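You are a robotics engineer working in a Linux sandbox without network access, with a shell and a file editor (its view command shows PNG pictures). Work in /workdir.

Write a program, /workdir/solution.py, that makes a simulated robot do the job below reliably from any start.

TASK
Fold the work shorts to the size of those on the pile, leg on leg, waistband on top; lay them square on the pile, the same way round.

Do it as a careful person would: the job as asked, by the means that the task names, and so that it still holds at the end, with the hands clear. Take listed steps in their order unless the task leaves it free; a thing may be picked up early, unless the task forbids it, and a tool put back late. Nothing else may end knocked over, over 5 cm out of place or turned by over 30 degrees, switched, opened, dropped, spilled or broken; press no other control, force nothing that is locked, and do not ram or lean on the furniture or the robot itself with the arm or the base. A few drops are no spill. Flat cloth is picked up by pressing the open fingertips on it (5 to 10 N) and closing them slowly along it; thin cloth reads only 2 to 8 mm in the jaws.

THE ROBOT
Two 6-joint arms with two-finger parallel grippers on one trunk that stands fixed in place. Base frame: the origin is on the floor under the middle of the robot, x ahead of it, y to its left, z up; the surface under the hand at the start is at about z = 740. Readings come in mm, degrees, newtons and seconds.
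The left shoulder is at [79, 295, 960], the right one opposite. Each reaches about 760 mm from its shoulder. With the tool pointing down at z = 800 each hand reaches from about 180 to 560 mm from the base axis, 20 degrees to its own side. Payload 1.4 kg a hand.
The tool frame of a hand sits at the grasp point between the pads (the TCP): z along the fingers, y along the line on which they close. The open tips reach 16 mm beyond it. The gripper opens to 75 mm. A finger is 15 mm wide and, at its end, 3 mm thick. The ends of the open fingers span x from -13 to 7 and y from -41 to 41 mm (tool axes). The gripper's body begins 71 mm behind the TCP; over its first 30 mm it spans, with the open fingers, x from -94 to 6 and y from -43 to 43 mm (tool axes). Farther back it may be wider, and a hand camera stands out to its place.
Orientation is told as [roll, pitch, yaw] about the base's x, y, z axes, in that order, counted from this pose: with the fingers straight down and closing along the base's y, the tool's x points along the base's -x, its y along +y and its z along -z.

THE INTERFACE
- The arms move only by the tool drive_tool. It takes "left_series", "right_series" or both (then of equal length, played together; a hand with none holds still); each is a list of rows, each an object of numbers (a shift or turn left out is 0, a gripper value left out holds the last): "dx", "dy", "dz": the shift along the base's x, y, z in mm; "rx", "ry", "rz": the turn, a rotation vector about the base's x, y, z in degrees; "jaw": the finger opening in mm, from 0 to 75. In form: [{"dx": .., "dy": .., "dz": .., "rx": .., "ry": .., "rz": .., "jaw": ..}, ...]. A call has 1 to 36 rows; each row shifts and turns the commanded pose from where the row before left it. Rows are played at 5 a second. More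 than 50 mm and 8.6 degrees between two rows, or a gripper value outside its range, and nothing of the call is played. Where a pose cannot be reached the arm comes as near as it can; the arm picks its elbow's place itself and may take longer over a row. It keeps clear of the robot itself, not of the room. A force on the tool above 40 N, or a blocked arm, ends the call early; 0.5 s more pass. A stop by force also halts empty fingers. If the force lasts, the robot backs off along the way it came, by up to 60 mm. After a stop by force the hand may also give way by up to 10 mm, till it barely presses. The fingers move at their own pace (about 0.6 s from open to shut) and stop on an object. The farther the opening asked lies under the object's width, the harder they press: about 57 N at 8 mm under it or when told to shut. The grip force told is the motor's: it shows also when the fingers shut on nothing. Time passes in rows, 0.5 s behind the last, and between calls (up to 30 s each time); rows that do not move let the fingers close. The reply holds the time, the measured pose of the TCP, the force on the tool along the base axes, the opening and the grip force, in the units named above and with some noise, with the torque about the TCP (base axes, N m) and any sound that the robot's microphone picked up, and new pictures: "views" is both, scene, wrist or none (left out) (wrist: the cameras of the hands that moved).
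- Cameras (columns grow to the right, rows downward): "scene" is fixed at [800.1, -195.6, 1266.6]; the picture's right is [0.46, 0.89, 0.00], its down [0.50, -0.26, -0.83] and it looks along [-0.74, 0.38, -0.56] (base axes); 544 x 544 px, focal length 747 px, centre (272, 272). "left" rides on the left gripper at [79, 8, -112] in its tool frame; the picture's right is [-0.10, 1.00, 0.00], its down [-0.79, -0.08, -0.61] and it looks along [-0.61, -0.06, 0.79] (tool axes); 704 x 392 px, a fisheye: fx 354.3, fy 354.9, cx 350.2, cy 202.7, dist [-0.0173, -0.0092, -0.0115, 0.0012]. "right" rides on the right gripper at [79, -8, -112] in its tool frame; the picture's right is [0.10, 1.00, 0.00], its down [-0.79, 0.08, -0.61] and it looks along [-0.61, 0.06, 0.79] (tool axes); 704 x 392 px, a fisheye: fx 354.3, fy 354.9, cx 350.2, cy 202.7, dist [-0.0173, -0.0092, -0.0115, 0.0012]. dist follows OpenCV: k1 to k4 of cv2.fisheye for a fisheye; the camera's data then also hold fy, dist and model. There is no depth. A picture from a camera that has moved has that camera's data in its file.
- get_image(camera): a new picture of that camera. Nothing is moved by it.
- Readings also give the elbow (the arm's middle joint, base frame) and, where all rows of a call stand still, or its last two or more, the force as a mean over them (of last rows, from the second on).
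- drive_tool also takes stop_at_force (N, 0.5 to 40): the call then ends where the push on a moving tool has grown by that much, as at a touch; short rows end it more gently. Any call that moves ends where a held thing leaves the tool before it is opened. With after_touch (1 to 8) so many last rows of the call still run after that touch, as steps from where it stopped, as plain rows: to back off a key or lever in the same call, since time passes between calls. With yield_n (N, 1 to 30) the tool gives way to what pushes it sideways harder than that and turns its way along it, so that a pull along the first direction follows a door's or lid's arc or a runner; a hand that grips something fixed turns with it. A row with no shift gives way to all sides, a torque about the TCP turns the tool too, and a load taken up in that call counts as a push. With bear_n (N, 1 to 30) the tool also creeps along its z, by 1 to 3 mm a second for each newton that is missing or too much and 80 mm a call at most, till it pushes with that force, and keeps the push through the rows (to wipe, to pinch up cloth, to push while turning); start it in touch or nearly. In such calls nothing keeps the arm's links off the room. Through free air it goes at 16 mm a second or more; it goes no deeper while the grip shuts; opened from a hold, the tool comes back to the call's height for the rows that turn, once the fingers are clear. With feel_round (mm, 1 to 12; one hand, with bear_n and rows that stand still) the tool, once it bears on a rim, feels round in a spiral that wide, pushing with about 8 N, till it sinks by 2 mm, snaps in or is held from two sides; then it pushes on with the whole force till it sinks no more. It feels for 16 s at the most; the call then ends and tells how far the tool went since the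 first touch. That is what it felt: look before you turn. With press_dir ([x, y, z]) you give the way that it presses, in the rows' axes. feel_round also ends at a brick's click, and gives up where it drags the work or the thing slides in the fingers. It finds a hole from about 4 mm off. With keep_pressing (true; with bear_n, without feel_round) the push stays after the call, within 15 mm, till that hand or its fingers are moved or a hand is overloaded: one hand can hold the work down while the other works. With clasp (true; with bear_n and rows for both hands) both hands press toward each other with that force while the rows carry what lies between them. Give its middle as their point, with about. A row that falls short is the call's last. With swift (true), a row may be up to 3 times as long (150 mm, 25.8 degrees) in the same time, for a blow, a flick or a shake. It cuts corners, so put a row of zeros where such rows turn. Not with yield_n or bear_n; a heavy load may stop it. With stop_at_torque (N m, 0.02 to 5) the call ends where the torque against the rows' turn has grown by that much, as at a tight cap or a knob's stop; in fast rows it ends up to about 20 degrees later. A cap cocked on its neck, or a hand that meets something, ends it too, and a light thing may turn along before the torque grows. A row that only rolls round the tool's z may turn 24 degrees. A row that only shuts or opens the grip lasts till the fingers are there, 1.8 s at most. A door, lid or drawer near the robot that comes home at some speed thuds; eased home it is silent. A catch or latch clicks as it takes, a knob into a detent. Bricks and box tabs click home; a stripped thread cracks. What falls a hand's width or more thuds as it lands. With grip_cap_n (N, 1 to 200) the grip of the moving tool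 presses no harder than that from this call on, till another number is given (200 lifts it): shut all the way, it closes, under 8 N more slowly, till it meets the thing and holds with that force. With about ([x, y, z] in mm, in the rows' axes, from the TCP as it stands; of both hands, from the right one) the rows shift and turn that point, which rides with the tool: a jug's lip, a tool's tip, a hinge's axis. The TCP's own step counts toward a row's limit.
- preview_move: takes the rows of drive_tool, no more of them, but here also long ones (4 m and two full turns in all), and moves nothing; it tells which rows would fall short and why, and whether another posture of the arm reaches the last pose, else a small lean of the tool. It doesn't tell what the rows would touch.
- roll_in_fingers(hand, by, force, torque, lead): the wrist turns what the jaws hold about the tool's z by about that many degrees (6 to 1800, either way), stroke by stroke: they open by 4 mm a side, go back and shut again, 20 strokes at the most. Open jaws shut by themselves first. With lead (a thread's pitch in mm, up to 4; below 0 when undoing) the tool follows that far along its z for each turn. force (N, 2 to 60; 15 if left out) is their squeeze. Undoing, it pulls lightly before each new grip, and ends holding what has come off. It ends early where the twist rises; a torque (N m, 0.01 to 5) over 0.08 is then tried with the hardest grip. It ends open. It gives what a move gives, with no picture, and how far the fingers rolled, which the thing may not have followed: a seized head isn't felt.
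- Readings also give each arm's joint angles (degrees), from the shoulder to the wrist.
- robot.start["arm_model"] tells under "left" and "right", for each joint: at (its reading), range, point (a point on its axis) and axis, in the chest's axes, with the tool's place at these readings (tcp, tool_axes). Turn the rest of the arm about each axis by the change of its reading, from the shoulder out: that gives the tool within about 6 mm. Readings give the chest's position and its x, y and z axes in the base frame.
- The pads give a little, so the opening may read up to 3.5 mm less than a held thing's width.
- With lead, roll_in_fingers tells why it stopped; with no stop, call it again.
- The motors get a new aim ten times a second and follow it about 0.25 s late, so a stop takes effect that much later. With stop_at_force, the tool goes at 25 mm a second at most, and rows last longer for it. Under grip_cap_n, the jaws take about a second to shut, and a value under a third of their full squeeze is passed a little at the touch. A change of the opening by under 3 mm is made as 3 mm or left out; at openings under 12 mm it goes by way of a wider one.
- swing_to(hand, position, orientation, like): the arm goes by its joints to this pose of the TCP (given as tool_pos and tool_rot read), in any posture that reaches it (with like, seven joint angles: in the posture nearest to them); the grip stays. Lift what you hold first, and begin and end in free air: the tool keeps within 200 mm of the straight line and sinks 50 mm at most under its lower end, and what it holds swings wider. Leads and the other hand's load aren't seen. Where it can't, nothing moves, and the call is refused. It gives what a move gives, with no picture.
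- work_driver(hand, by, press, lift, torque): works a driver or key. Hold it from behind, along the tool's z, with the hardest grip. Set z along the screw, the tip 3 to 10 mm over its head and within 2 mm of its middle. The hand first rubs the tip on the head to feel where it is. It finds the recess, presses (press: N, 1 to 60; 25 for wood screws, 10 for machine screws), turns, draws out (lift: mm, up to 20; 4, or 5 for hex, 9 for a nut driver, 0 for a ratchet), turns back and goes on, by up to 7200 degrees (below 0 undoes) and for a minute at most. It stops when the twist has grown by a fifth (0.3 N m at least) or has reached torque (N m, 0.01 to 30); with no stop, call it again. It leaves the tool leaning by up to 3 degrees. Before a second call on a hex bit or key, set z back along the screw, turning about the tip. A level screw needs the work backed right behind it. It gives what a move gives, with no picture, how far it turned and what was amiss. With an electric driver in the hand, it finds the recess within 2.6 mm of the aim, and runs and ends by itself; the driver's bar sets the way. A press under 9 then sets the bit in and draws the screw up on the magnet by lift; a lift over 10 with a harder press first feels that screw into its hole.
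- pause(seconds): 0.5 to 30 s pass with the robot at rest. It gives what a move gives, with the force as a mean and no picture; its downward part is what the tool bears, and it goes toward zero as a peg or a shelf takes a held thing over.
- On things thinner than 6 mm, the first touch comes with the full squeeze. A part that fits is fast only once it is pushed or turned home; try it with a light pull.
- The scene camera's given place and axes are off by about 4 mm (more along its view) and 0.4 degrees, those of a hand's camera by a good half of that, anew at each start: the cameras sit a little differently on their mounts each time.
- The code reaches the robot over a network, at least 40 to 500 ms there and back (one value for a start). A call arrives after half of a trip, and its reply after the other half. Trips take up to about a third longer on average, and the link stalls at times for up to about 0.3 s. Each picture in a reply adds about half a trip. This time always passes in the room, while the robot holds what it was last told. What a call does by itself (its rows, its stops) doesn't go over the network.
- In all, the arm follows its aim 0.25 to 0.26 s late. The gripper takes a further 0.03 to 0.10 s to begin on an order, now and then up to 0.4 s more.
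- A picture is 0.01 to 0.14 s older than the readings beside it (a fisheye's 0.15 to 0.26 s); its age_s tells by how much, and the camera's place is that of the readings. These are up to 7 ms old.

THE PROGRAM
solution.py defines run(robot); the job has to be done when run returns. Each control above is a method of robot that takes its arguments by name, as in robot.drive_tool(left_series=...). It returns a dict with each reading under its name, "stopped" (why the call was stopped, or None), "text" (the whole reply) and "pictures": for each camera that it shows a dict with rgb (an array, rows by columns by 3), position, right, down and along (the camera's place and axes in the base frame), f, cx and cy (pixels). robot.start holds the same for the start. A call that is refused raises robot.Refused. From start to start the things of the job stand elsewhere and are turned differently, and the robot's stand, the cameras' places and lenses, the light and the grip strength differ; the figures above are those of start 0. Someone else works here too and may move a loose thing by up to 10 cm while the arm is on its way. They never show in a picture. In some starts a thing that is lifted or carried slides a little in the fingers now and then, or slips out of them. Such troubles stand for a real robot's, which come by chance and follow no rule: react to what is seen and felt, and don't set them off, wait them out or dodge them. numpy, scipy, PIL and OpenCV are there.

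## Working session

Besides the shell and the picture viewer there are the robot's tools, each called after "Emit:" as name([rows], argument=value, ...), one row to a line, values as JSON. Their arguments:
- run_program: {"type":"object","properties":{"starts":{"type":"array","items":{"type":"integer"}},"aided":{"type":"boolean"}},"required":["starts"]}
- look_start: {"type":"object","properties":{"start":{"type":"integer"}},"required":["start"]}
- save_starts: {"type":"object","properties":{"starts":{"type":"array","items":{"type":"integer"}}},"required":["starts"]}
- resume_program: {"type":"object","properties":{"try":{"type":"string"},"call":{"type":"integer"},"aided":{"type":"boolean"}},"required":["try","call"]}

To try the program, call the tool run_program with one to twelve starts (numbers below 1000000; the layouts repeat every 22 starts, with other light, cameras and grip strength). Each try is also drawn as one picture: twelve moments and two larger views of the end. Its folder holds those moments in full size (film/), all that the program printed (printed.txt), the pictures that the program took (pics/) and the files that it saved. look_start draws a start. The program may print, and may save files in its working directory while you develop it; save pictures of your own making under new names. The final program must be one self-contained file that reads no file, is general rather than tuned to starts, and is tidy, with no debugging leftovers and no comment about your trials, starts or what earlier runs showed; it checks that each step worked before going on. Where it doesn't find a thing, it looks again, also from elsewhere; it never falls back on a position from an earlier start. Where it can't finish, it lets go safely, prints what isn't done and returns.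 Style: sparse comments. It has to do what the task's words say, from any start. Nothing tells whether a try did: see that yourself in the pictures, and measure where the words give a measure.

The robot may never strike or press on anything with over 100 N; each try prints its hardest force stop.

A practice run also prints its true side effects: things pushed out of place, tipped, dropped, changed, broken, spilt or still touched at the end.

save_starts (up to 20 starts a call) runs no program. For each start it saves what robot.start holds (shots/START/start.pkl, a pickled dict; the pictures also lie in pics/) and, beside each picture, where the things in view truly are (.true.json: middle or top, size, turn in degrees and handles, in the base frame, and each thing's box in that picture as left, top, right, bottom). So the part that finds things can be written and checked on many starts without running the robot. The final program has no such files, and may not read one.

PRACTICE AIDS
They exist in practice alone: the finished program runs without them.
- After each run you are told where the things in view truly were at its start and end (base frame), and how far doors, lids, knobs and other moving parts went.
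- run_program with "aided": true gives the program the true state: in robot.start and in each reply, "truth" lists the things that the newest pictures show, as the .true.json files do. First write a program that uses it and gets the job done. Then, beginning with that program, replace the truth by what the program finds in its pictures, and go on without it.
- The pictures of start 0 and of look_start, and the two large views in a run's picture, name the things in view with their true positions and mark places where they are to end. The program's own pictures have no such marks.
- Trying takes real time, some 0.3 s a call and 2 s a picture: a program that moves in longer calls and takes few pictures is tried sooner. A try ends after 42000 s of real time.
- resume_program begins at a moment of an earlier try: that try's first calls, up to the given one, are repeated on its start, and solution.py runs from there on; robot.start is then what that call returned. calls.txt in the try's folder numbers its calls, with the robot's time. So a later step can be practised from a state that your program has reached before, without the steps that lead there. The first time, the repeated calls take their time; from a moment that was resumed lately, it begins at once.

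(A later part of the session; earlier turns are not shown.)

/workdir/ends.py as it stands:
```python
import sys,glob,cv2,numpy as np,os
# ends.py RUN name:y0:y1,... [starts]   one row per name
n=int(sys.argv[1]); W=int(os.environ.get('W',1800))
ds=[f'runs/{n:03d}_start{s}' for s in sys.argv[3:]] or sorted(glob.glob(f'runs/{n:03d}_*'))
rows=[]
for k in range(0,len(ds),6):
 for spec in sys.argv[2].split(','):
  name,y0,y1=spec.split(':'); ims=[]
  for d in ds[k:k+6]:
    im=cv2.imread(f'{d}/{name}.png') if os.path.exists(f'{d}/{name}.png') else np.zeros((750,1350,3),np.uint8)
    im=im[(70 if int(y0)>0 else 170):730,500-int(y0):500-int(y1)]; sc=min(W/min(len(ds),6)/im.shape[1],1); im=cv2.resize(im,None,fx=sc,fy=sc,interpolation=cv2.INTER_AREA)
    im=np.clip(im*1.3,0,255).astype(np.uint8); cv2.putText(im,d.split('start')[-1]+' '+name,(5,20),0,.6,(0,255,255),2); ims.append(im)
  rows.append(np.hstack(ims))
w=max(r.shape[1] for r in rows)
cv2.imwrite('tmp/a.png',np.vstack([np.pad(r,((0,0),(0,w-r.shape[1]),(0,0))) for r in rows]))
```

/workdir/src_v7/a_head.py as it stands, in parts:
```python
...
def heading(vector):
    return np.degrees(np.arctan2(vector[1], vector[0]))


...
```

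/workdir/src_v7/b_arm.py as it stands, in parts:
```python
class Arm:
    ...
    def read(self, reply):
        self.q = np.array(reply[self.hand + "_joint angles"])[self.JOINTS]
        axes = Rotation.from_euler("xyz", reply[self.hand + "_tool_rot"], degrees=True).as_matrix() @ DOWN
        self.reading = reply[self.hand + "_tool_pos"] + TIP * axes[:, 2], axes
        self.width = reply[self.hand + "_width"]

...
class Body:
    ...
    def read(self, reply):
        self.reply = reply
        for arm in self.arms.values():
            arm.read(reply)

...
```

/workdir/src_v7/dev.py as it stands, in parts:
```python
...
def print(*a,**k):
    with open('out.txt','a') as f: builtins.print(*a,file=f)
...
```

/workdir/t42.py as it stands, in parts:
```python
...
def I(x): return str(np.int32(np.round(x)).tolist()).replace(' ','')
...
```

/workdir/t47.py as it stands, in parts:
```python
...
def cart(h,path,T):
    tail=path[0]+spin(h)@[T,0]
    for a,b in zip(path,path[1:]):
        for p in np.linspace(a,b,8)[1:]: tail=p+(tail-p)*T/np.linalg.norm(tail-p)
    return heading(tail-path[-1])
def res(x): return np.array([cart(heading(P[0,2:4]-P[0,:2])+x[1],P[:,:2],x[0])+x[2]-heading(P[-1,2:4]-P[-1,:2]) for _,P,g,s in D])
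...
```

View /workdir/tmp/a.png

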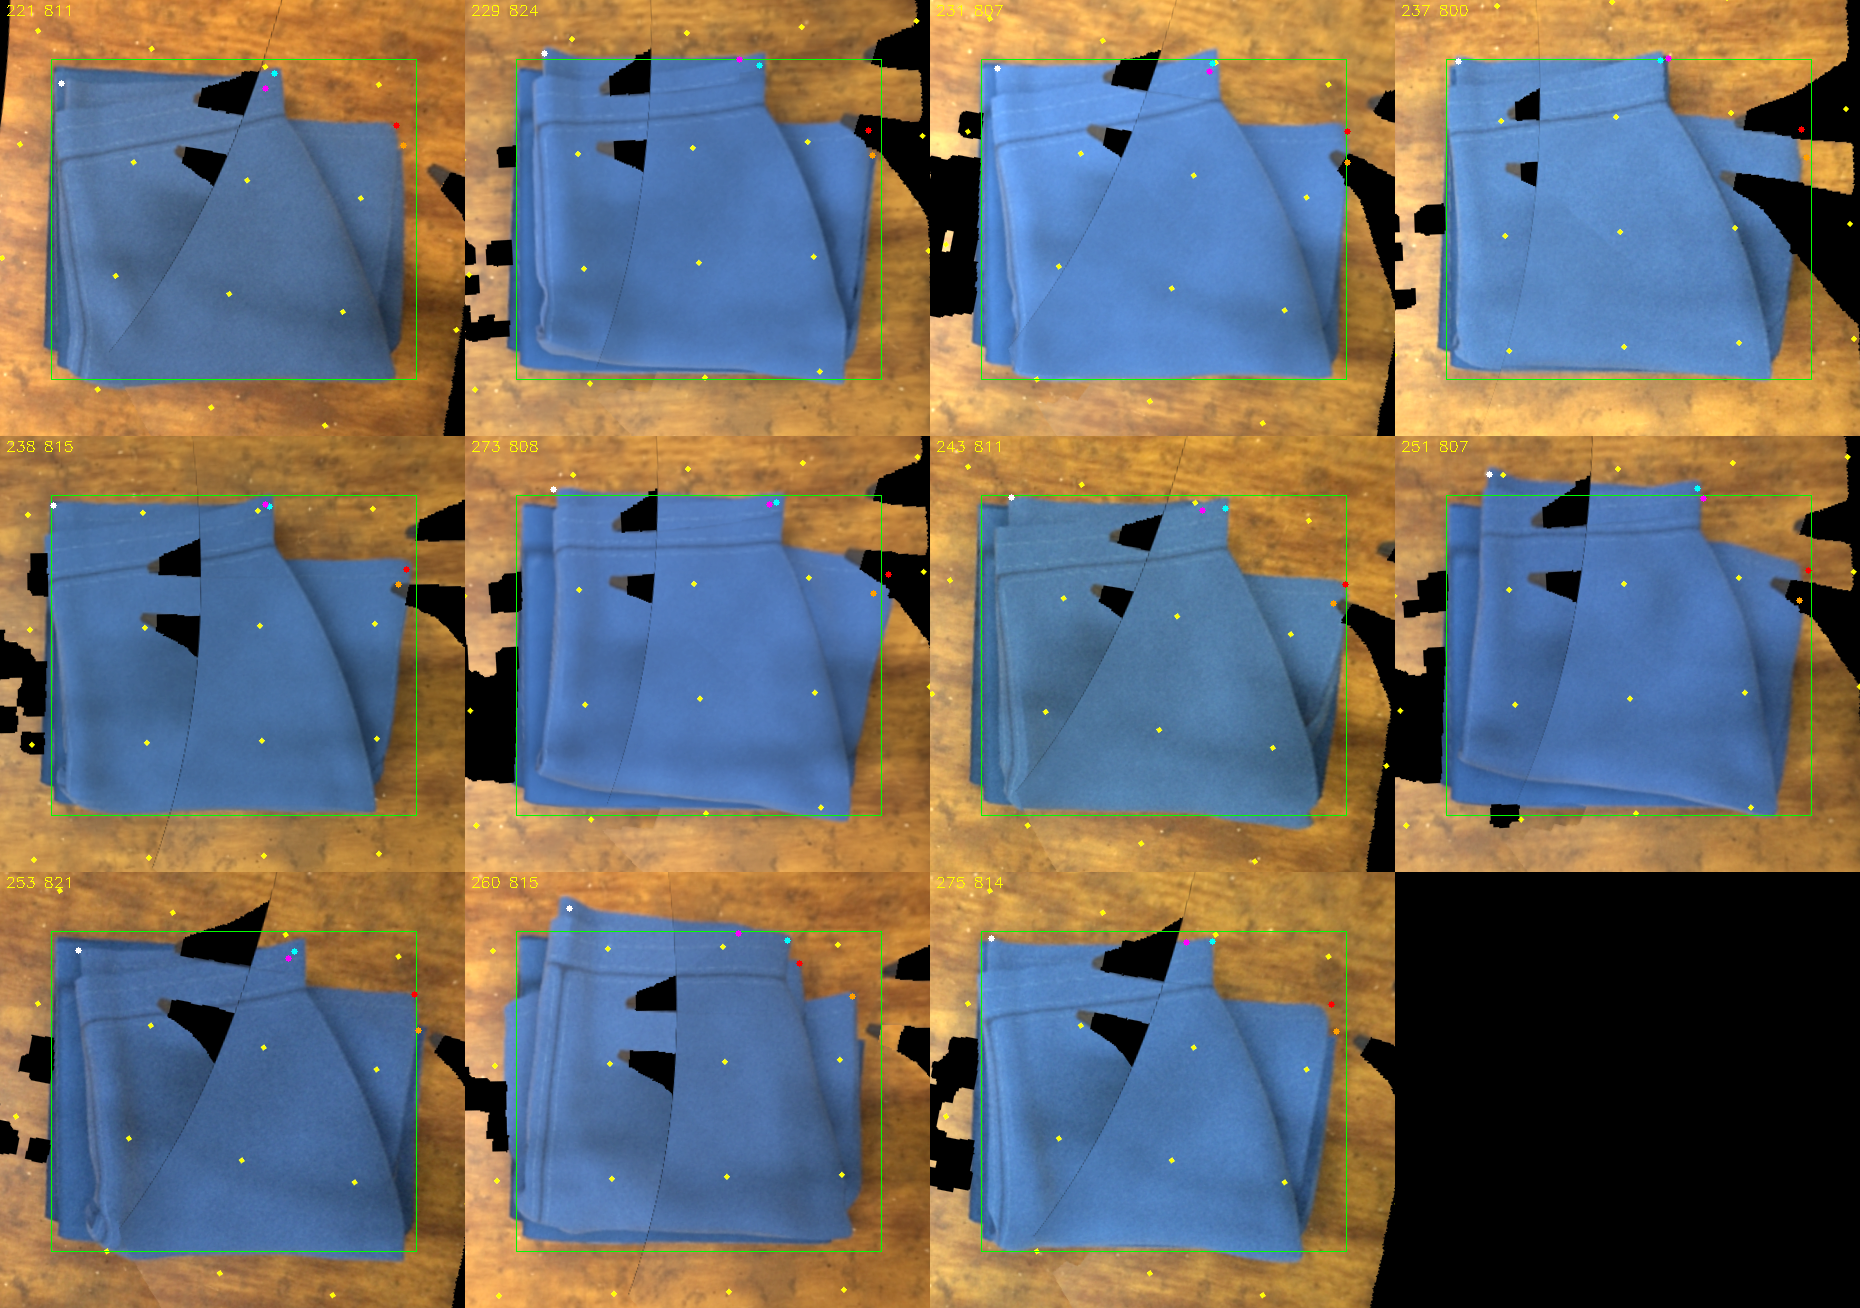

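```bash
cd /workdir && cat t47.py; cat t42.py | head -40; grep -n "" runs/030_start260/out.txt | sed -n '95,175p' | cut -c1-170; ls runs/030_start260 runs/030_start260/film
```

```text
exec(open('t42.py').read().split("if __name__=='__main__':\n for")[0])
import re
D=[]
for n,d in enumerate(sys.argv[1:]):
    L=pickle.load(open(d+'/log.pkl','rb')); A=arms_of(d)
    ks=[i for i,l in enumerate(L) if jawrows(l,'left')==[20,35]]
    if not ks: continue
    k=ks[0]; e=[i for i,l in enumerate(L) if jawrows(l,'right')==[20,35]][0]; Q=pileQ(L); P=[]
    if e-k<4 or d[-3:] in('111','115'): continue
    for i in range(k+1,e):
        l=L[i]; a=A['right']; a.read(l); t=cloth(l); P.append(np.r_[Q.local(a.pose()[0]),Q.local(t['neck']),Q.local(np.array(t['own_corners'])[:2].mean(0)),Q.local(a.true_chain(l['st']['right'][0])[0])])
    l=L[k-1]; g={h:Q.local(A[h].true_chain(l['st'][h][0])[0]) for h in HANDS}; l=L[k-2]; g0={h:Q.local(A[h].true_chain(l['st'][h][0])[0]) for h in HANDS}
    D.append((d[14:],np.array(P),g,heading(g0['left']-g0['right'])-90))
def cart(h,path,T):
    tail=path[0]+spin(h)@[T,0]
    for a,b in zip(path,path[1:]):
        for p in np.linspace(a,b,8)[1:]: tail=p+(tail-p)*T/np.linalg.norm(tail-p)
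    return heading(tail-path[-1])
def res(x): return np.array([cart(heading(P[0,2:4]-P[0,:2])+x[1],P[:,:2],x[0])+x[2]-heading(P[-1,2:4]-P[-1,:2]) for _,P,g,s in D])
f=least_squares(res,[220,0,0]); print(f.x,f.fun,f.fun.std())
def res2(x): return np.array([cart(x[1]+x[3]*(heading(g['left']-g['right'])-90),P[:,6:8],x[0])+x[2]-heading(P[-1,2:4]-P[-1,:2]) for _,P,g,s in D])
f=least_squares(lambda x:np.r_[res2(x),(x[0]-225)/10,x[2]/2],[220,46,0,0]); print(f.x,f.fun,f.fun.std())
for n,P,g,s in D: print(n,round(s),I(P[-1,:2]-P[-1,6:8]),'head',round(heading(P[-1,2:4]-P[-1,:2]),1),round(heading(P[-1,4:6]-P[-1,:2]),1))
for d in sys.argv[1:]:
    m=re.findall(r'PILE \[ *(\S+) +(\S+) *\] (\S+) L (\d+)',open(d+'/out.txt').read())
    if m:
        x,y,a,l=map(float,m[-1]); F=Frame(Frame([x,y],a).world([-l/2,158]),a); Q=pileQ(pickle.load(open(d+'/log.pkl','rb'))); print(d[14:],Q.local(F.world([[30,-262],[270,0]])).ravel(),round(a-Q.yaw,1))
src=open('t40.py').read().split("if __name__")[0]; exec(src)
def I(x): return str(np.int32(np.round(x)).tolist()).replace(' ','')
def pileQ(L):
    T=[t for l in L for t in (l.get('truth') or []) if t['name'].startswith('folded') and t['centre'][2]>756][-1]
    psi=T['yaw']+90; return Frame(Frame(T['centre'][:2],psi).world([-139,158]),psi)
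if __name__=='__main__':
 for d in sys.argv[1:]:
    L=pickle.load(open(d+'/log.pkl','rb')); A=arms_of(d)
    ks=[i for i,l in enumerate(L) if jawrows(l,'left')==[20,35]]
    if not ks: continue
    k=ks[0]; e=[i for i,l in enumerate(L) if jawrows(l,'right')==[20,35]][0]
    g=[i for i,l in enumerate(L[:k]) if jawrows(l,'left')[-2:]==[0,0]][-1]
    Q=pileQ(L)
    def hands(l):
        for a in A.values(): a.read(l)
        return A['left'].pose()[0],A['right'].pose()[0]
    def show(l,F=None):
        p,q=hands(l); F=F or Frame(p[:2],heading(p-q)-90); t=cloth(l); c=np.array(t['own_corners'])
        return f"n{I(F.local(t['neck']))}w{I(F.local(c[2:].mean(0)))}h{I(F.local(c[:2].mean(0)))}"
    p,q=hands(L[g]); out=[f"grip s{np.linalg.norm(p-q):.0f} "+show(L[g-1])]
    for i in (k-2,k-1):
        p,q=hands(L[i]); out.append(f"L{I(np.r_[Q.local(p),p[2]])}R{I(np.r_[Q.local(q),q[2]])} {wrap(heading(p-q)-90-Q.yaw):.0f}d "+show(L[i]))
    p,q=hands(L[e-1]); out.append(f"R{I(Q.local(q))} "+show(L[e+1],Q))
    print(d[5:8],d[14:],int(d[14:])%22,' | '.join(out))
95:GRIP {'right': ([378.0, 43.0, 743.0], [-2.0, -0.0, 0.0], 3.5)}
96:#26 t 82.9 real 440 rows 2 gap 172 
97:    r [376.   45.1 759.3] err[-2.1  2.2  1.9][ 1.1  0.  -0. ] F[0.9, 0.9, 0.3] w3.5 g53.8
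98:   T [[196, 337, 746], [167, -222, 753], [623, -156, 748], [645, 221, 750]] neck [649  32 742] top 785.0 open 0.9
99:#27 t 84.4 real 454 rows 2 gap 172 
100:    r [375.6  44.9 756. ] err[-2.4  1.9 -1.3][ 0.9  0.2 -0.1] F[-1.9, -1.1, 1.1] w39.6 g0.0
101:   T [[195, 338, 745], [167, -222, 753], [624, -156, 747], [645, 221, 749]] neck [651  32 742] top 780.0 open 0.91
102:#28 t 85.9 real 455 rows 3 gap 159 
103:    r [377.3  46.3 811.7] err[-0.7  3.4 -1.6][ 1.1  0.  -0. ] F[-0.5, -1.3, -1.4] w39.6 g0.0
104:   T [[195, 338, 745], [167, -222, 753], [624, -156, 747], [645, 221, 749]] neck [651  32 742] top 780.0 open 0.91
105:>> find_open
106:>> look_over
107:#29 t 88.6 real 458 rows 8 gap 236 
108:    l [451.3 232.7 976. ] err[ 1.5 -3.   1. ][-0.2 -0.6 -0.5] F[-6.6, 1.1, -3.1] w13.8 g0.1
109:    r [ 449.9 -164.6  974.6] err[ 0.2 -0.3 -0.4][ 0.1  0.1 -1.1] F[5.7, 2.2, 2.6] w14.5 g0.1
110:   T [[195, 338, 745], [167, -222, 753], [624, -156, 747], [645, 221, 749]] neck [651  32 742] top 780.0 open 0.91
111:#30 t 94.8 real 467 rows 10 gap 182 
112:    l [292.9 235.5 972.9] err[-1.9 -0.2 -2.1][0.  0.5 0.3] F[4.0, -1.3, 2.3] w13.8 g0.0
113:    r [ 294.3 -193.9  973.5] err[-0.4  0.5 -1.6][ 0.3  0.2 -0.2] F[3.3, 2.2, 2.3] w14.5 g0.1
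114:   T [[195, 338, 745], [167, -222, 753], [624, -156, 747], [645, 221, 749]] neck [651  32 742] top 780.0 open 0.91
115:OPEN [181.   56.1] -2.9 len 468 crotch -1.2 gap [0. 0.] wall -836.0 ([[-1, 282], [0, -278], [453, -189], [455, 189], [471, 0]], 780.0)
116:>> approach
117:#31 t 103.2 real 480 rows 14 gap 244 
118:    r [242.6   2.  869.5] err[-0.4 -2.8 -2.6][ 0.  -0.4  2.6] F[-3.6, -5.1, -0.8] w75.0 g0.0
119:    l [515.2 327.4 918.6] err[-4.7  3.1 -1.3][ 0.9  0.9 -0.6] F[-5.3, -1.7, -1.6] w75.0 g0.1
120:   T [[195, 338, 745], [167, -222, 753], [624, -156, 747], [645, 221, 749]] neck [651  32 742] top 780.0 open 0.91
121:#32 t 105.1 real 482 rows 4 gap 199 
122:    r [243.1  54.7 784.5] err[ 0.1 -0.1 -2.5][ 0.1 -0.4  0. ] F[-3.3, -4.5, 1.0] w75.0 g0.0
123:   T [[195, 338, 745], [167, -222, 753], [624, -156, 747], [645, 221, 749]] neck [651  32 742] top 780.0 open 0.91
124:AWAY 1215 [0. 0. 2.]
125:>> pinch
126:#33 t 108.2 real 487 rows 2 gap 207 
127:    r [240.6  52.5 758.9] err[-2.3 -2.2 -1.1][-0.4  0.2  0. ] F[0.2, 0.0, 2.5] w72.0 g0.1
128:   T [[195, 338, 745], [167, -222, 753], [624, -156, 747], [645, 221, 749]] neck [651  32 742] top 780.0 open 0.91
129:#34 t 109.4 real 487 rows 1 gap 206 
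130:    r [241.6  55.5 758.4] err[-1.4  0.8 -1.6][ 0.2 -0.1  0. ] F[-2.5, -3.6, 0.9] w72.0 g0.1
131:   T [[195, 338, 745], [167, -222, 753], [624, -156, 747], [645, 221, 749]] neck [651  32 742] top 780.0 open 0.91
132:#35 t 111.1 real 496 rows 4 gap 211 
133:    r [240.8  54.5 746.2] err[-2.1 -0.2  4.2][ 0.2 -0.1  0. ] F[0.1, -1.4, 5.8] w72.0 g0.0
134:   T [[195, 338, 745], [167, -222, 753], [624, -156, 747], [645, 221, 749]] neck [651  32 742] top 780.0 open 0.91
135:#36 t 112.5 real 517 rows 3 gap 211 
136:    r [241.9  54.4 745.1] err[-1.1 -0.3  3.1][ 0.1 -0.4 -0.1] F[-2.5, -4.2, 12.9] w72.0 g0.1
137:   T [[195, 337, 745], [167, -222, 753], [624, -156, 747], [645, 221, 749]] neck [651  32 742] top 780.0 open 0.91
138:#37 t 116.8 real 577 rows 5 gap 211 
139:    r [241.1  55.3 744.9] err[-1.9  0.5  2.9][ 0.4  0.1 -0.2] F[-1.2, -2.4, 12.8] w3.7 g54.7
140:   T [[165, 300, 751], [137, -175, 755], [625, -157, 747], [645, 222, 750]] neck [651  32 742] top 783.0 open 0.89
141:#38 t 118.5 real 601 rows 4 gap 201 
142:    r [240.7  57.6 775.2] err[-0.3  2.5  0.2][ 0.8  0.2 -0.3] F[1.1, -0.9, -2.4] w3.7 g53.7
143:   T [[162, 292, 754], [132, -165, 755], [621, -161, 748], [643, 223, 750]] neck [652  32 742] top 803.0 open 0.87
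144:GRIP {'right': ([241.0, 55.0, 745.0], [-3.0, -9.0, 0.0], 3.7)}
145:#39 t 120.6 real 629 rows 4 gap 263 
146:    r [239.4  50.8 764.5] err[-1.5 -4.3 -2.4][-1.5  0.7 -0.5] F[3.4, 3.0, -2.5] w3.5 g53.6
147:   T [[151, 280, 754], [131, -169, 755], [621, -161, 748], [633, 226, 751]] neck [652  33 742] top 794.0 open 0.87
148:#40 t 123.5 real 654 rows 10 gap 83 
149:    l [620.2  29.5 781.4] err[-7.1 -0.6 -5.6][ 0.3  1.3 -1.9] F[-8.9, 4.1, 0.5] w75.0 g0.0
150:   T [[151, 280, 753], [131, -169, 755], [621, -161, 748], [633, 226, 751]] neck [652  33 742] top 795.0 open 0.87
151:>> pinch
152:#41 t 124.8 real 666 rows 2 gap 84 
153:    l [621.9  26.6 759.5] err[-5.4 -3.6 -0.4][ 0.1  0.6 -0.6] F[0.7, 0.0, 1.9] w75.0 g0.1
154:   T [[151, 280, 753], [131, -169, 755], [621, -161, 748], [633, 226, 751]] neck [652  33 742] top 795.0 open 0.87
155:#42 t 126.1 real 677 rows 1 gap 86 
156:    l [625.5  32.4 755.5] err[-1.7  2.1 -4.5][0.2 0.4 0. ] F[-5.1, 2.4, 1.5] w75.0 g0.1
157:   T [[151, 280, 753], [131, -169, 755], [621, -161, 748], [633, 226, 751]] neck [652  33 742] top 795.0 open 0.87
158:#43 t 127.7 real 693 rows 3 gap 82 
159:    l [628.7  30.8 748.9] err[1.5 0.6 6.9][-0.2 -0.3  0.2] F[0.8, -1.2, 6.7] w75.0 g0.0
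160:   T [[151, 280, 753], [131, -169, 755], [621, -161, 748], [633, 226, 751]] neck [652  33 742] top 795.0 open 0.87
161:#44 t 129.2 real 715 rows 3 gap 80 
162:    l [628.2  29.4 745.6] err[ 1.  -0.9  3.7][-0.5 -0.3  0.2] F[1.8, 0.2, 13.2] w75.0 g0.0
163:   T [[151, 280, 753], [131, -169, 755], [621, -161, 747], [633, 226, 751]] neck [653  33 742] top 795.0 open 0.87
164:#45 t 132.6 real 764 rows 5 gap 80 
165:    l [629.5  29.6 745.9] err[ 2.3 -0.6  4. ][-0.5 -0.7  0.5] F[-1.8, -1.7, 13.1] w7.6 g33.3
166:   T [[164, 289, 748], [145, -174, 756], [635, -131, 749], [648, 192, 749]] neck [651  32 765] top 795.0 open 0.83
167:#46 t 134.5 real 786 rows 5 gap 90 
168:    l [629.9  31.4 770.6] err[ 0.5  1.7 -5.2][ 0.1 -0.1  0.6] F[-1.0, -0.5, -3.0] w6.9 g28.9
169:   T [[164, 289, 748], [145, -174, 756], [635, -127, 750], [647, 191, 749]] neck [649  33 780] top 795.0 open 0.83
170:GRIP {'left': ([630.0, 30.0, 746.0], [-3.0, 36.0, 0.0], 6.9)}
171:#47 t 141.1 real 862 rows 26 gap 135 
172:    l [655.2 -71.7 971.9] err[-3.  -8.5 11.1][-1.3 -1.  -1.2] F[-4.8, 1.8, -0.9] w6.2 g26.0
173:    r [ 341.5 -267.2 1029.4] err[ 1.6  2.9 -3.6][ 1.1  0.2 -0.4] F[4.0, 3.8, 1.1] w3.5 g54.2
174:   T [[373, -303, 770], [337, -357, 796], [649, -96, 799], [628, -53, 805]] neck [671 -51 975] top 1058.0 open 0.15
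175:#48 t 143.6 real 894 rows 6 gap 135 
runs/030_start260:
calls.txt
end.png
film
film.png
half.png
log.pkl
open.png
out.txt
pics
printed.txt
rep000.pkl
rep001.pkl
rep002.pkl
rep003.pkl
rep005.pkl
rep016.pkl
rep017.pkl
rep019.pkl
rep029.pkl
rep030.pkl
rep032.pkl
rep053.pkl
rep054.pkl
rep055.pkl
rep056.pkl
rep058.pkl
rep072.pkl
rep073.pkl
rep074.pkl
rep075.pkl
rep077.pkl
rep089.pkl
rep090.pkl
rep091.pkl
rep092.pkl
rep094.pkl
rep101.pkl
rep115.pkl
rep116.pkl
solution.py

runs/030_start260/film:
00_0s.png
01_26s.png
02_58s.png
03_80s.png
04_103s.png
05_125s.png
06_176s.png
07_211s.png
08_244s.png
09_283s.png
10_355s.png
11_386s.png
```

```bash
cd /workdir && sed -n '171,215p' runs/030_start260/out.txt | cut -c1-170; cat t49.py; python3 t49.py runs/030_* ; python3 ends.py 30 half:380:-220
```

```text
#47 t 141.1 real 862 rows 26 gap 135 
    l [655.2 -71.7 971.9] err[-3.  -8.5 11.1][-1.3 -1.  -1.2] F[-4.8, 1.8, -0.9] w6.2 g26.0
    r [ 341.5 -267.2 1029.4] err[ 1.6  2.9 -3.6][ 1.1  0.2 -0.4] F[4.0, 3.8, 1.1] w3.5 g54.2
   T [[373, -303, 770], [337, -357, 796], [649, -96, 799], [628, -53, 805]] neck [671 -51 975] top 1058.0 open 0.15
#48 t 143.6 real 894 rows 6 gap 135 
    l [645.7  -5.9 926.7] err[  1.3 -11.    5.8][-1.8 -1.1 -0.7] F[4.1, -3.8, -0.6] w6.4 g26.1
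    r [ 323.7 -194.3  990.9] err[ 2.9 -0.2 -1.1][-0.2 -0.9  0.5] F[-2.7, -2.9, -5.5] w3.5 g54.0
   T [[332, -244, 741], [300, -278, 756], [632, -30, 751], [608, 18, 761]] neck [662  12 930] top 1022.0 open 0.14
#49 t 146.9 real 932 rows 10 gap 104 
    l [616.4 150.2 879.2] err[-3.1 -0.5 -6.7][-0.3  0.8  0.2] F[7.9, -3.6, 0.4] w6.7 g27.8
    r [282.6 -35.3 908.1] err[ 1.6 -0.8  0.1][-0.1 -0.9  0.6] F[-3.9, -4.6, -2.9] w3.5 g54.5
   T [[293, -163, 742], [258, -205, 750], [665, 61, 742], [643, 86, 741]] neck [639 156 887] top 936.0 open 0.3
#50 t 150.7 real 982 rows 12 gap 108 
    l [585.9 280.9 757.5] err[-6.2  1.5 -2.4][0.1 1.7 0.4] F[1.2, -0.4, 1.9] w6.4 g26.6
    r [244.4 105.4 759.5] err[-0.5 -4.4 -0.5][-0.7 -0.1  0.7] F[-3.6, -9.5, 1.1] w3.5 g53.6
   T [[315, -110, 743], [277, -150, 754], [670, 139, 761], [648, 148, 745]] neck [602 291 773] top 788.0 open 0.47
#51 t 152.8 real 1007 rows 2 gap 109 
    l [592.  280.5 761.7] err[-0.2  1.1  1.8][ 0.1 -0.2 -0.3] F[1.3, -0.7, 2.3] w50.6 g0.1
    r [244.9 105.9 760.2] err[-0.  -3.9  0.2][-0.6 -0.2  0.5] F[-1.7, -3.7, 0.4] w50.4 g0.0
   T [[315, -110, 742], [277, -150, 754], [671, 136, 761], [648, 148, 744]] neck [599 300 763] top 775.0 open 0.49
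#52 t 155.3 real 1030 rows 6 gap 101 
    l [588.5 310.1 838. ] err[ 3.8 -3.1 -1.9][-0.8 -0.7 -0.2] F[0.1, -0.6, -2.0] w50.6 g0.0
    r [236.8 146.7 837.3] err[ 1.4 -1.1 -2.6][-0.5 -0.4 -0.5] F[0.7, 3.7, -1.1] w50.4 g0.0
   T [[315, -110, 742], [277, -150, 754], [671, 135, 761], [648, 148, 744]] neck [597 306 752] top 775.0 open 0.5
>> find_halved
>> look_over
#53 t 158.5 real 1034 rows 11 gap 242 
    l [471.  283.8 975.3] err[ 1.8 -1.4  0.3][-0.5 -0.6  0.3] F[-7.2, 1.6, -3.3] w14.5 g0.1
    r [ 471.  -116.4  973.3] err[ 1.8 -1.5 -1.6][-0.3  0.3 -0.7] F[7.8, 2.6, 2.7] w14.5 g0.0
   T [[315, -110, 742], [277, -150, 754], [671, 135, 761], [648, 148, 744]] neck [597 306 752] top 775.0 open 0.5
#54 t 164.9 real 1043 rows 10 gap 186 
    l [313.4 284.4 972.4] err[-0.9 -0.8 -2.6][0.1 0.7 0.4] F[2.9, -0.1, 1.5] w14.5 g0.0
    r [ 311.4 -144.5  973. ] err[-2.9  0.4 -2. ][-0.4  0.7 -0.3] F[4.7, 3.5, 1.5] w14.5 g0.0
   T [[315, -110, 742], [277, -150, 754], [671, 135, 761], [648, 148, 744]] neck [597 306 752] top 775.0 open 0.5
HALF [161.6 140.4] 22.2 1.0 [  4.5 469.6] ([[47, -290], [-3, -313], [469, -198], [453, -177], [466, -12]], 775.0)
>> find_pile
#55 t 175.5 real 1057 rows 27 gap 499 
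    r [ 372.3 -447.7  987.6] err[-1.2 -3.7 -2.3][-0.7 -0.3  0.1] F[-3.6, 4.2, -2.6] w14.5 g0.1
   T [[315, -110, 742], [277, -150, 754], [671, 135, 761], [648, 148, 744]] neck [597 306 752] top 775.0 open 0.5
#56 t 179.3 real 1062 rows 6 gap 505 
    r [ 371.3 -616.8  988.6] err[-2.2 -2.8 -1.3][-0.5  0.3 -0.6] F[-3.7, 8.5, -4.0] w14.5 g0.0
   T [[315, -110, 742], [277, -150, 754], [671, 135, 761], [648, 148, 744]] neck [597 306 752] top 775.0 open 0.5
PILE [ 375.4 -574.5] -2.2 L 276 h 760 0.99 1.0 ([374.0, -576.0, 764.0], -1.0)
>> approach
#57 t 185.5 real 1069 rows 15 gap 174 
exec(open('t42.py').read().split("if __name__=='__main__':\n for")[0])
for d in sys.argv[1:]:
    L=pickle.load(open(d+'/log.pkl','rb')); A=arms_of(d)
    ks=[i for i,l in enumerate(L) if jawrows(l,'left')==[25,50]]
    if not ks: continue
    out=[]
    for l in L[ks[0]-int(os.environ.get('K',4)):ks[0]-1]:
        for a in A.values(): a.read(l)
        p,q=A['left'].pose()[0],A['right'].pose()[0]; F=Frame(p[:2],heading(p-q)); G=Frame(q[:2],F.yaw)
        g=A['left'].true_chain(l['st']['left'][0])[0]; h=A['right'].true_chain(l['st']['right'][0])[0]
        c=np.array(cloth(l)['own_corners'])
        out.append(f"W goal {g[2]-740:.0f}{p[2]-g[2]:+.0f} low{I(np.r_[F.local(c[3]),c[3,2]-740])} L{g[2]-c[3,2]:.0f}; H {h[2]-740:.0f}{q[2]-h[2]:+.0f} {I(np.r_[G.local(c[0]),c[0,2]-740])} L{h[2]-c[0,2]:.0f}")
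    print(d[14:],' | '.join(out))
221 W goal 221+6 low[-10,20,51] L170; H 292-6 [-52,-18,28] L264 | W goal 181+0 low[-19,14,5] L176; H 251-2 [-68,-31,1] L250 | W goal 146-6 low[-3,-83,2] L144; H 167-2 [-91,-127,1] L166
229 W goal 221+9 low[-4,32,57] L164; H 291-4 [-50,48,30] L261 | W goal 181+8 low[-6,22,17] L164; H 250-1 [-70,48,1] L249 | W goal 146-5 low[5,-78,3] L143; H 166-0 [-106,-114,1] L165
231 W goal 221+8 low[-10,10,53] L168; H 291-3 [-79,62,41] L250 | W goal 181-1 low[-18,-1,3] L178; H 250-0 [-73,74,5] L245 | W goal 146-6 low[1,-83,1] L145; H 166-1 [-108,-103,2] L164
237 W goal 220+5 low[-12,17,42] L178; H 292-2 [-48,48,32] L260 | W goal 180-2 low[-20,-27,1] L179; H 251+0 [-52,62,1] L250 | W goal 145-4 low[3,-81,3] L142; H 167+0 [-102,-117,2] L165
238 W goal 221+5 low[20,25,54] L167; H 291-2 [-62,57,41] L250 | W goal 181+11 low[19,24,20] L161; H 250+0 [-57,37,1] L249 | W goal 146+2 low[38,-59,1] L145; H 166-1 [-75,-129,1] L165
243 W goal 219+4 low[33,23,69] L150; H 289-1 [-86,-9,62] L227 | W goal 179+1 low[29,33,29] L150; H 248-1 [-80,-8,20] L228 | W goal 144+3 low[32,0,1] L143; H 164+1 [-68,-99,2] L162
251 W goal 221+10 low[-16,29,48] L173; H 292-4 [-49,31,26] L266 | W goal 181-0 low[-25,0,1] L180; H 251-2 [-74,10,1] L250 | W goal 146-2 low[-4,-85,4] L142; H 167-1 [-102,-126,2] L165
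253 W goal 221+8 low[-8,2,52] L169; H 292-4 [-92,-9,35] L257 | W goal 181+2 low[-17,-11,7] L174; H 251-2 [-90,-3,1] L250 | W goal 146-6 low[0,-83,1] L145; H 167-1 [-106,-108,2] L165
260 W goal 221+11 low[-13,30,65] L156; H 293-4 [8,-47,30] L263 | W goal 181+6 low[-20,40,21] L160; H 252-1 [-18,-47,1] L251 | W goal 146-7 low[-8,-69,1] L145; H 168+0 [-53,-117,2] L166
273 W goal 221+7 low[-5,16,54] L167; H 293-4 [-84,52,34] L259 | W goal 181-2 low[-15,0,5] L176; H 252-1 [-87,54,1] L251 | W goal 146-5 low[5,-80,2] L144; H 168-1 [-104,-123,2] L166
275 W goal 220+9 low[-2,12,58] L162; H 290-5 [-76,36,30] L260 | W goal 180-3 low[-15,0,6] L174; H 249-1 [-84,52,1] L248 | W goal 145-5 low[5,-72,1] L144; H 165-3 [-102,-108,4] L161
```

View /workdir/tmp/a.png

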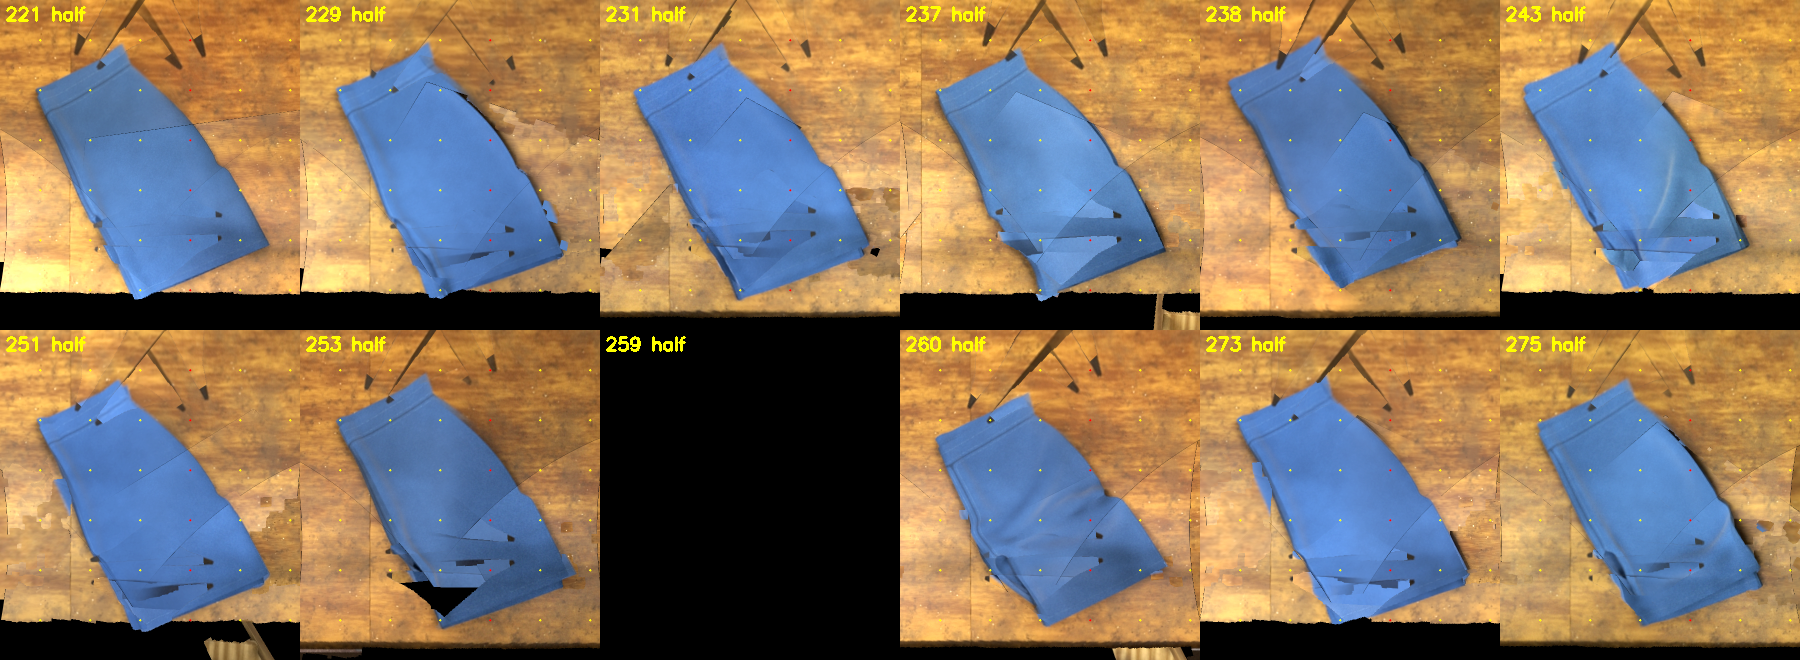

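```bash
cd /workdir && python3 t47.py runs/029_* runs/030_* 2>&1 | cut -c1-220; python3 t42.py runs/029_* runs/030_* | cut -c1-330
```

```text
[193.1  14.3 -10.4] [ 1.5 -0.  -1.5 -2.1  1.9 -0.8 -1.7 -1.3  2.5 -0.1  0.9  0.8 -3.6  0.7  0.5  1.6 -2.1  0.2  1.6 -0.4  3.3 -0.5 -1.5] 1.647522528193845
[196.4  63.5  -8.2   2.1] [ 2.9 -1.1  0.9 -3.   0.9 -1.5 -2.5 -2.9  2.7 -0.7  0.6  0.8 -2.9  1.6 -2.2  0.9 -2.2  2.5  2.5 -2.1  5.7  0.5  0.6 -2.9 -4.1] 2.377170837051426
198 12 [2,0] head 43.2 -20.6
199 29 [6,12] head 44.2 -22.4
200 9 [2,1] head 46.3 -15.2
202 17 [4,6] head 49.0 -11.4
203 7 [7,1] head 47.9 -18.4
205 42 [0,-2] head 48.0 -19.6
206 14 [1,1] head 48.0 -22.1
208 52 [2,1] head 45.6 -15.8
209 25 [7,7] head 39.7 -18.0
211 26 [2,7] head 44.2 -18.0
213 24 [0,0] head 43.1 -15.5
215 28 [-4,3] head 44.0 -19.1
221 29 [5,13] head 46.7 -14.3
229 45 [4,11] head 41.2 -19.1
231 25 [6,0] head 46.9 -18.3
237 30 [0,8] head 44.0 -20.9
238 31 [0,3] head 45.7 -18.3
243 29 [4,15] head 41.9 -21.0
251 35 [1,6] head 38.7 -19.3
253 25 [6,3] head 46.0 -16.9
260 33 [1,1] head 38.0 -7.1
273 35 [3,11] head 41.1 -20.5
275 24 [2,15] head 43.5 -19.3
198 [  24.7 -255.   271.9    0.2] -1.6
199 [  29.9 -254.   275.8    2.5] -1.3
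200 [  28.7 -252.4  274.1    4.5] -1.2
202 [  25.8 -253.9  272.1    2.2] -1.4
203 [  26.4 -255.   272.3    1.5] -1.3
205 [  36.  -255.9  275.6    6.5] 0.1
206 [  30.9 -251.5  278.5    3.3] -1.7
208 [  27.5 -251.3  276.1    2.6] -1.9
209 [  29.7 -253.7  276.5    1.9] -1.5
211 [  26.4 -255.9  274.5   -1.5] -1.8
213 [  25.7 -257.3  273.    -2.1] -1.6
215 [  26.  -254.5  273.7    0.2] -1.7
221 [  27.2 -256.5  272.7    0.4] -1.2
229 [  29.  -252.9  274.9    3.6] -1.3
231 [  31.4 -253.3  276.9    3.6] -1.2
237 [  29.  -253.7  276.7    1.1] -1.7
238 [  29.3 -252.8  275.1    3.7] -1.3
243 [  29.4 -251.9  274.4    5.5] -1.1
251 [  30.3 -254.5  275.7    2.4] -1.2
253 [  27.9 -256.8  273.8   -0.3] -1.3
260 [  30.3 -257.   276.2   -0.5] -1.3
273 [  28.9 -257.8  274.8   -1.3] -1.3
275 [  26.  -250.6  272.8    5.1] -1.5
029 198 0 grip s210 n[245,33]w[266,-145]h[-200,-284] | L[79,5,803]R[125,-197,802] 13d n[234,10]w[231,-163]h[147,-270] | L[83,7,797]R[69,-198,799] -4d n[220,28]w[234,-148]h[167,-264] | R[27,-249] n[270,-21]w[270,-200]h[194,-312]
029 199 1 grip s205 n[256,33]w[262,-148]h[-206,-280] | L[162,105,801]R[255,-76,806] 27d n[210,47]w[226,-133]h[161,-273] | L[154,99,799]R[142,-95,799] -4d n[205,68]w[224,-113]h[166,-250] | R[30,-249] n[276,-12]w[271,-193]h[200,-320]
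029 200 2 grip s209 n[250,29]w[264,-147]h[-206,-290] | L[96,18,800]R[122,-187,801] 7d n[234,12]w[231,-162]h[170,-264] | L[91,16,798]R[82,-184,798] -3d n[222,32]w[230,-144]h[182,-254] | R[31,-247] n[260,-7]w[270,-187]h[218,-298]
029 202 4 grip s198 n[246,31]w[250,-144]h[-157,-287] | L[87,3,803]R[141,-190,804] 16d n[224,27]w[214,-142]h[153,-255] | L[84,1,801]R[75,-191,801] -3d n[208,55]w[222,-112]h[173,-229] | R[31,-242] n[251,11]w[254,-165]h[202,-279]
029 203 5 grip s205 n[253,34]w[264,-145]h[-200,-291] | L[89,-1,806]R[104,-202,802] 4d n[210,53]w[227,-117]h[165,-253] | L[76,-1,803]R[72,-199,799] -1d n[217,54]w[237,-119]h[172,-256] | R[30,-258] n[262,-2]w[268,-183]h[195,-315]
029 205 7 grip s211 n[227,44]w[246,-138]h[-171,-291] | L[87,6,804]R[227,-149,797] 42d n[231,31]w[239,-144]h[151,-281] | L[89,5,802]R[77,-196,795] -4d n[220,50]w[232,-126]h[167,-260] | R[36,-253] n[264,1]w[276,-176]h[203,-313]
029 206 8 grip s205 n[248,42]w[267,-140]h[-202,-288] | L[93,9,799]R[137,-190,801] 13d n[226,39]w[233,-141]h[139,-272] | L[90,7,798]R[74,-192,799] -5d n[213,55]w[230,-122]h[156,-262] | R[32,-241] n[262,15]w[274,-169]h[189,-305]
029 208 10 grip s207 n[255,29]w[264,-149]h[-202,-288] | L[106,25,799]R[256,-105,804] 49d n[229,37]w[242,-144]h[167,-266] | L[99,19,799]R[83,-180,798] -5d n[223,46]w[232,-132]h[174,-247] | R[30,-245] n[270,1]w[277,-181]h[206,-295]
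029 209 11 grip s208 n[259,28]w[259,-140]h[-205,-273] | L[153,82,803]R[229,-105,797] 22d n[231,30]w[235,-136]h[155,-258] | L[143,81,795]R[128,-118,799] -4d n[228,41]w[232,-127]h[165,-240] | R[32,-246] n[291,-32]w[273,-199]h[195,-301]
029 211 13 grip s213 n[247,40]w[264,-148]h[-203,-290] | L[84,4,800]R[182,-183,797] 27d n[238,29]w[241,-155]h[166,-273] | L[82,2,801]R[72,-201,796] -3d n[233,44]w[238,-139]h[175,-259] | R[27,-249] n[276,-6]w[274,-189]h[202,-306]
029 213 15 grip s210 n[229,32]w[242,-150]h[-186,-277] | L[91,10,801]R[172,-186,802] 22d n[239,18]w[228,-159]h[160,-263] | L[85,3,803]R[68,-199,798] -5d n[226,38]w[229,-139]h[180,-246] | R[26,-249] n[275,-16]w[264,-194]h[205,-299]
029 215 17 grip s204 n[251,39]w[265,-148]h[-207,-284] | L[95,7,797]R[185,-175,802] 26d n[228,37]w[238,-151]h[156,-263] | L[91,2,802]R[69,-195,799] -6d n[217,58]w[229,-129]h[177,-243] | R[25,-246] n[268,-11]w[267,-197]h[198,-306]
030 221 1 grip s208 n[248,36]w[260,-148]h[-201,-291] | L[153,102,795]R[252,-78,798] 29d n[229,21]w[225,-158]h[159,-280] | L[150,98,794]R[138,-99,793] -3d n[214,52]w[221,-130]h[170,-244] | R[27,-255] n[258,-9]w[260,-190]h[212,-303]
030 229 9 grip s206 n[248,41]w[262,-144]h[-206,-289] | L[160,122,796]R[302,-24,798] 44d n[225,35]w[232,-142]h[158,-272] | L[155,117,796]R[143,-76,796] -4d n[220,51]w[231,-126]h[168,-243] | R[30,-246] n[283,-24]w[276,-202]h[206,-308]
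030 231 11 grip s207 n[247,47]w[263,-139]h[-203,-289] | L[149,78,799]R[231,-107,799] 24d n[215,53]w[232,-131]h[148,-258] | L[139,74,800]R[129,-122,795] -3d n[217,65]w[228,-121]h[168,-243] | R[37,-261] n[270,-13]w[271,-199]h[202,-318]
030 237 17 grip s201 n[248,33]w[264,-148]h[-206,-286] | L[99,0,809]R[193,-170,802] 29d n[235,34]w[243,-145]h[164,-265] | L[95,-3,803]R[76,-193,799] -6d n[216,58]w[236,-119]h[177,-244] | R[34,-245] n[277,-10]w[278,-190]h[205,-311]
030 238 18 grip s208 n[248,38]w[261,-149]h[-209,-286] | L[125,40,804]R[221,-134,800] 29d n[222,46]w[232,-139]h[153,-259] | L[116,38,802]R[99,-160,797] -5d n[220,51]w[223,-133]h[174,-251] | R[31,-246] n[269,-2]w[270,-188]h[207,-305]
030 243 1 grip s208 n[251,29]w[261,-150]h[-199,-284] | L[137,86,792]R[237,-97,801] 29d n[246,6]w[237,-170]h[143,-260] | L[134,83,791]R[125,-114,798] -3d n[229,38]w[226,-139]h[166,-251] | R[29,-248] n[276,-26]w[266,-202]h[193,-311]
030 251 9 grip s207 n[253,35]w[263,-144]h[-201,-289] | L[153,199,796]R[269,31,791] 35d n[221,44]w[234,-138]h[163,-263] | L[154,201,792]R[137,1,794] -5d n[202,65]w[231,-116]h[168,-230] | R[31,-250] n[297,-38]w[280,-221]h[200,-311]
030 253 11 grip s203 n[249,44]w[261,-143]h[-208,-279] | L[145,75,796]R[228,-108,796] 24d n[222,42]w[228,-142]h[168,-264] | L[136,68,803]R[127,-121,795] -3d n[220,60]w[222,-123]h[175,-239] | R[30,-262] n[262,-23]w[258,-209]h[208,-317]
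030 260 18 grip s199 n[246,6]w[236,-170]h[-163,-272] | L[133,39,803]R[232,-127,798] 31d n[235,14]w[221,-158]h[171,-226] | L[124,37,796]R[111,-155,794] -4d n[231,21]w[214,-150]h[188,-207] | R[44,-245] n[298,-46]w[274,-214]h[236,-269]
030 273 9 grip s209 n[250,41]w[262,-147]h[-209,-282] | L[152,198,796]R[267,29,787] 34d n[224,39]w[228,-151]h[163,-271] | L[154,198,793]R[135,-3,794] -5d n[205,58]w[224,-131]h[170,-234] | R[30,-253] n[284,-32]w[271,-223]h[201,-317]
030 275 11 grip s207 n[248,39]w[262,-146]h[-193,-279] | L[145,80,797]R[231,-106,796] 25d n[240,22]w[240,-158]h[163,-280] | L[138,73,804]R[127,-121,795] -3d n[230,47]w[231,-133]h[172,-253] | R[27,-243] n[272,-9]w[269,-189]h[203,-306]
```

```bash
cd /workdir && ls runs | cut -c1-3 | uniq -c | tail -8; cat > t52.py <<'E'
exec(open('t47.py').read().split("def res(x)")[0])
D=[d for d in D if d[0] not in('260','209','202','191','155','165','185')]
def H(P): return heading(P[2:4]-P[:2])
for name,cols in(('actual',slice(0,2)),('planned',slice(6,8))):
    f=least_squares(lambda x:np.r_[[cart(x[1],P[:,cols],x[0])+x[2]-H(P[-1]) for _,P,g,s in D],(x[0]-200)/15],[200,55,-9]); print(name,f.x,f.fun.std())
f=least_squares(lambda x:np.r_[[cart(H(P[0])+x[1],P[:,:2],x[0])+x[2]-H(P[-1]) for _,P,g,s in D],(x[0]-200)/15],[200,9,-9]); print('own',f.x,f.fun.std())
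for (n,P,g,s),r in zip(D,f.fun): print(n,int(n)%22,'slew',round(s),'draw',I(P[0,:2]-P[-1,:2]),'h0',round(H(P[0]),1),'h1',round(H(P[-1]),1),'res',round(r,1),[round(H(p)) for p in P],'dist',round(np.linalg.norm(P[0,2:4]-P[0,:2])),round(np.linalg.norm(P[-1,2:4]-P[-1,:2])))
E
python3 t52.py runs/026_* runs/028_* runs/029_* runs/030_*
```

```text
      1 023
      1 024
      1 025
      1 026
      1 027
     12 028
     12 029
     12 030Traceback (most recent call last):
  File "/workdir/t52.py", line 1, in <module>
    exec(open('t47.py').read().split("def res(x)")[0])
    ~~~~^^^^^^^^^^^^^^^^^^^^^^^^^^^^^^^^^^^^^^^^^^^^^^
  File "<string>", line 5, in <module>
  File "<string>", line 4, in arms_of
  File "<string>", line 8, in setup
  File "<string>", line 11, in get
  File "<string>", line 5, in load
FileNotFoundError: [Errno 2] No such file or directory: 'runs/026_start1/rep001.pkl'
```

```bash
cd /workdir && python3 t52.py runs/028_* runs/029_* runs/030_*
```

```text
actual [194.9  56.4  -8.3] 2.0881755233948676
planned [200.2  57.5  -9.3] 2.317432460553005
own [196.2  13.6  -9.6] 1.4530381546225148
177 1 slew 29 draw [112,158] h0 49.4 h1 46.5 res -2.1 [49, 58, 62, 52, 45, 45, 46] dist 351 361
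179 3 slew 44 draw [57,61] h0 43.8 h1 45.3 res -1.8 [44, 48, 48, 46, 45] dist 342 351
182 6 slew -1 draw [65,63] h0 47.1 h1 45.9 res -1.5 [47, 49, 50, 48, 46] dist 343 355
186 10 slew 52 draw [69,84] h0 48.8 h1 47.0 res -2.1 [49, 55, 59, 52, 47] dist 327 339
187 11 slew 27 draw [115,130] h0 40.5 h1 37.8 res 2.0 [41, 44, 45, 42, 36, 38] dist 324 331
188 12 slew 18 draw [49,48] h0 49.5 h1 46.8 res 0.6 [50, 52, 52, 50, 46, 46, 47] dist 354 356
194 18 slew 33 draw [84,96] h0 45.0 h1 43.6 res -0.9 [45, 49, 51, 46, 44] dist 332 340
195 19 slew 46 draw [45,47] h0 43.4 h1 43.0 res 0.4 [43, 48, 48, 45, 43] dist 341 349
196 20 slew 37 draw [86,98] h0 46.8 h1 45.3 res -1.6 [47, 52, 54, 48, 44, 47, 45] dist 336 343
197 21 slew 22 draw [59,59] h0 44.8 h1 43.2 res 1.2 [45, 45, 47, 43, 42, 42, 43] dist 340 355
198 0 slew 12 draw [41,49] h0 42.9 h1 43.2 res 1.8 [43, 43, 43, 43, 43] dist 322 333
199 1 slew 29 draw [112,153] h0 48.4 h1 44.2 res 0.6 [48, 54, 56, 49, 43, 44, 44] dist 333 343
200 2 slew 9 draw [52,61] h0 43.9 h1 46.3 res -1.1 [44, 46, 46, 46, 46] dist 321 332
203 5 slew 7 draw [40,58] h0 47.3 h1 47.9 res 2.2 [47, 46, 46, 47, 45, 45, 48] dist 335 347
205 7 slew 42 draw [41,55] h0 45.3 h1 48.0 res -0.5 [45, 48, 48, 48, 48] dist 333 342
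206 8 slew 14 draw [41,47] h0 45.4 h1 48.0 res -1.4 [45, 46, 47, 48, 48] dist 332 344
208 10 slew 52 draw [54,63] h0 43.3 h1 45.6 res -1.0 [43, 46, 45, 46, 46] dist 331 343
211 13 slew 26 draw [44,46] h0 43.5 h1 44.2 res 0.2 [44, 45, 44, 45, 44, 44] dist 341 348
213 15 slew 24 draw [42,49] h0 42.2 h1 43.1 res 1.2 [42, 43, 42, 43, 43] dist 331 341
215 17 slew 28 draw [44,50] h0 43.5 h1 44.0 res 1.2 [43, 45, 45, 44, 43, 44, 44] dist 336 338
221 1 slew 29 draw [112,154] h0 46.2 h1 46.7 res -3.0 [46, 54, 57, 52, 47, 47, 47] dist 329 339
229 9 slew 45 draw [112,169] h0 44.6 h1 41.2 res 1.4 [45, 52, 55, 47, 42, 41, 41] dist 328 337
231 11 slew 25 draw [91,139] h0 47.2 h1 46.9 res 1.0 [47, 52, 53, 48, 45, 43, 47] dist 340 341
237 17 slew 30 draw [41,51] h0 43.1 h1 44.0 res 1.9 [43, 44, 44, 44, 42, 44] dist 330 339
238 18 slew 31 draw [68,85] h0 43.9 h1 45.7 res -1.6 [44, 48, 51, 48, 46] dist 332 342
243 1 slew 29 draw [96,133] h0 43.4 h1 41.9 res 0.8 [43, 52, 55, 49, 43, 40, 42] dist 327 333
251 9 slew 35 draw [107,249] h0 48.1 h1 38.7 res 2.5 [48, 66, 67, 52, 39, 39] dist 332 341
253 11 slew 25 draw [98,140] h0 46.2 h1 46.0 res 0.2 [46, 50, 52, 48, 43, 44, 46] dist 333 334
273 9 slew 35 draw [105,249] h0 46.9 h1 41.1 res 0.5 [47, 67, 69, 55, 42, 41, 41] dist 331 336
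275 11 slew 24 draw [100,120] h0 43.6 h1 43.5 res -1.0 [44, 47, 49, 47, 44, 43, 44] dist 334 342
```

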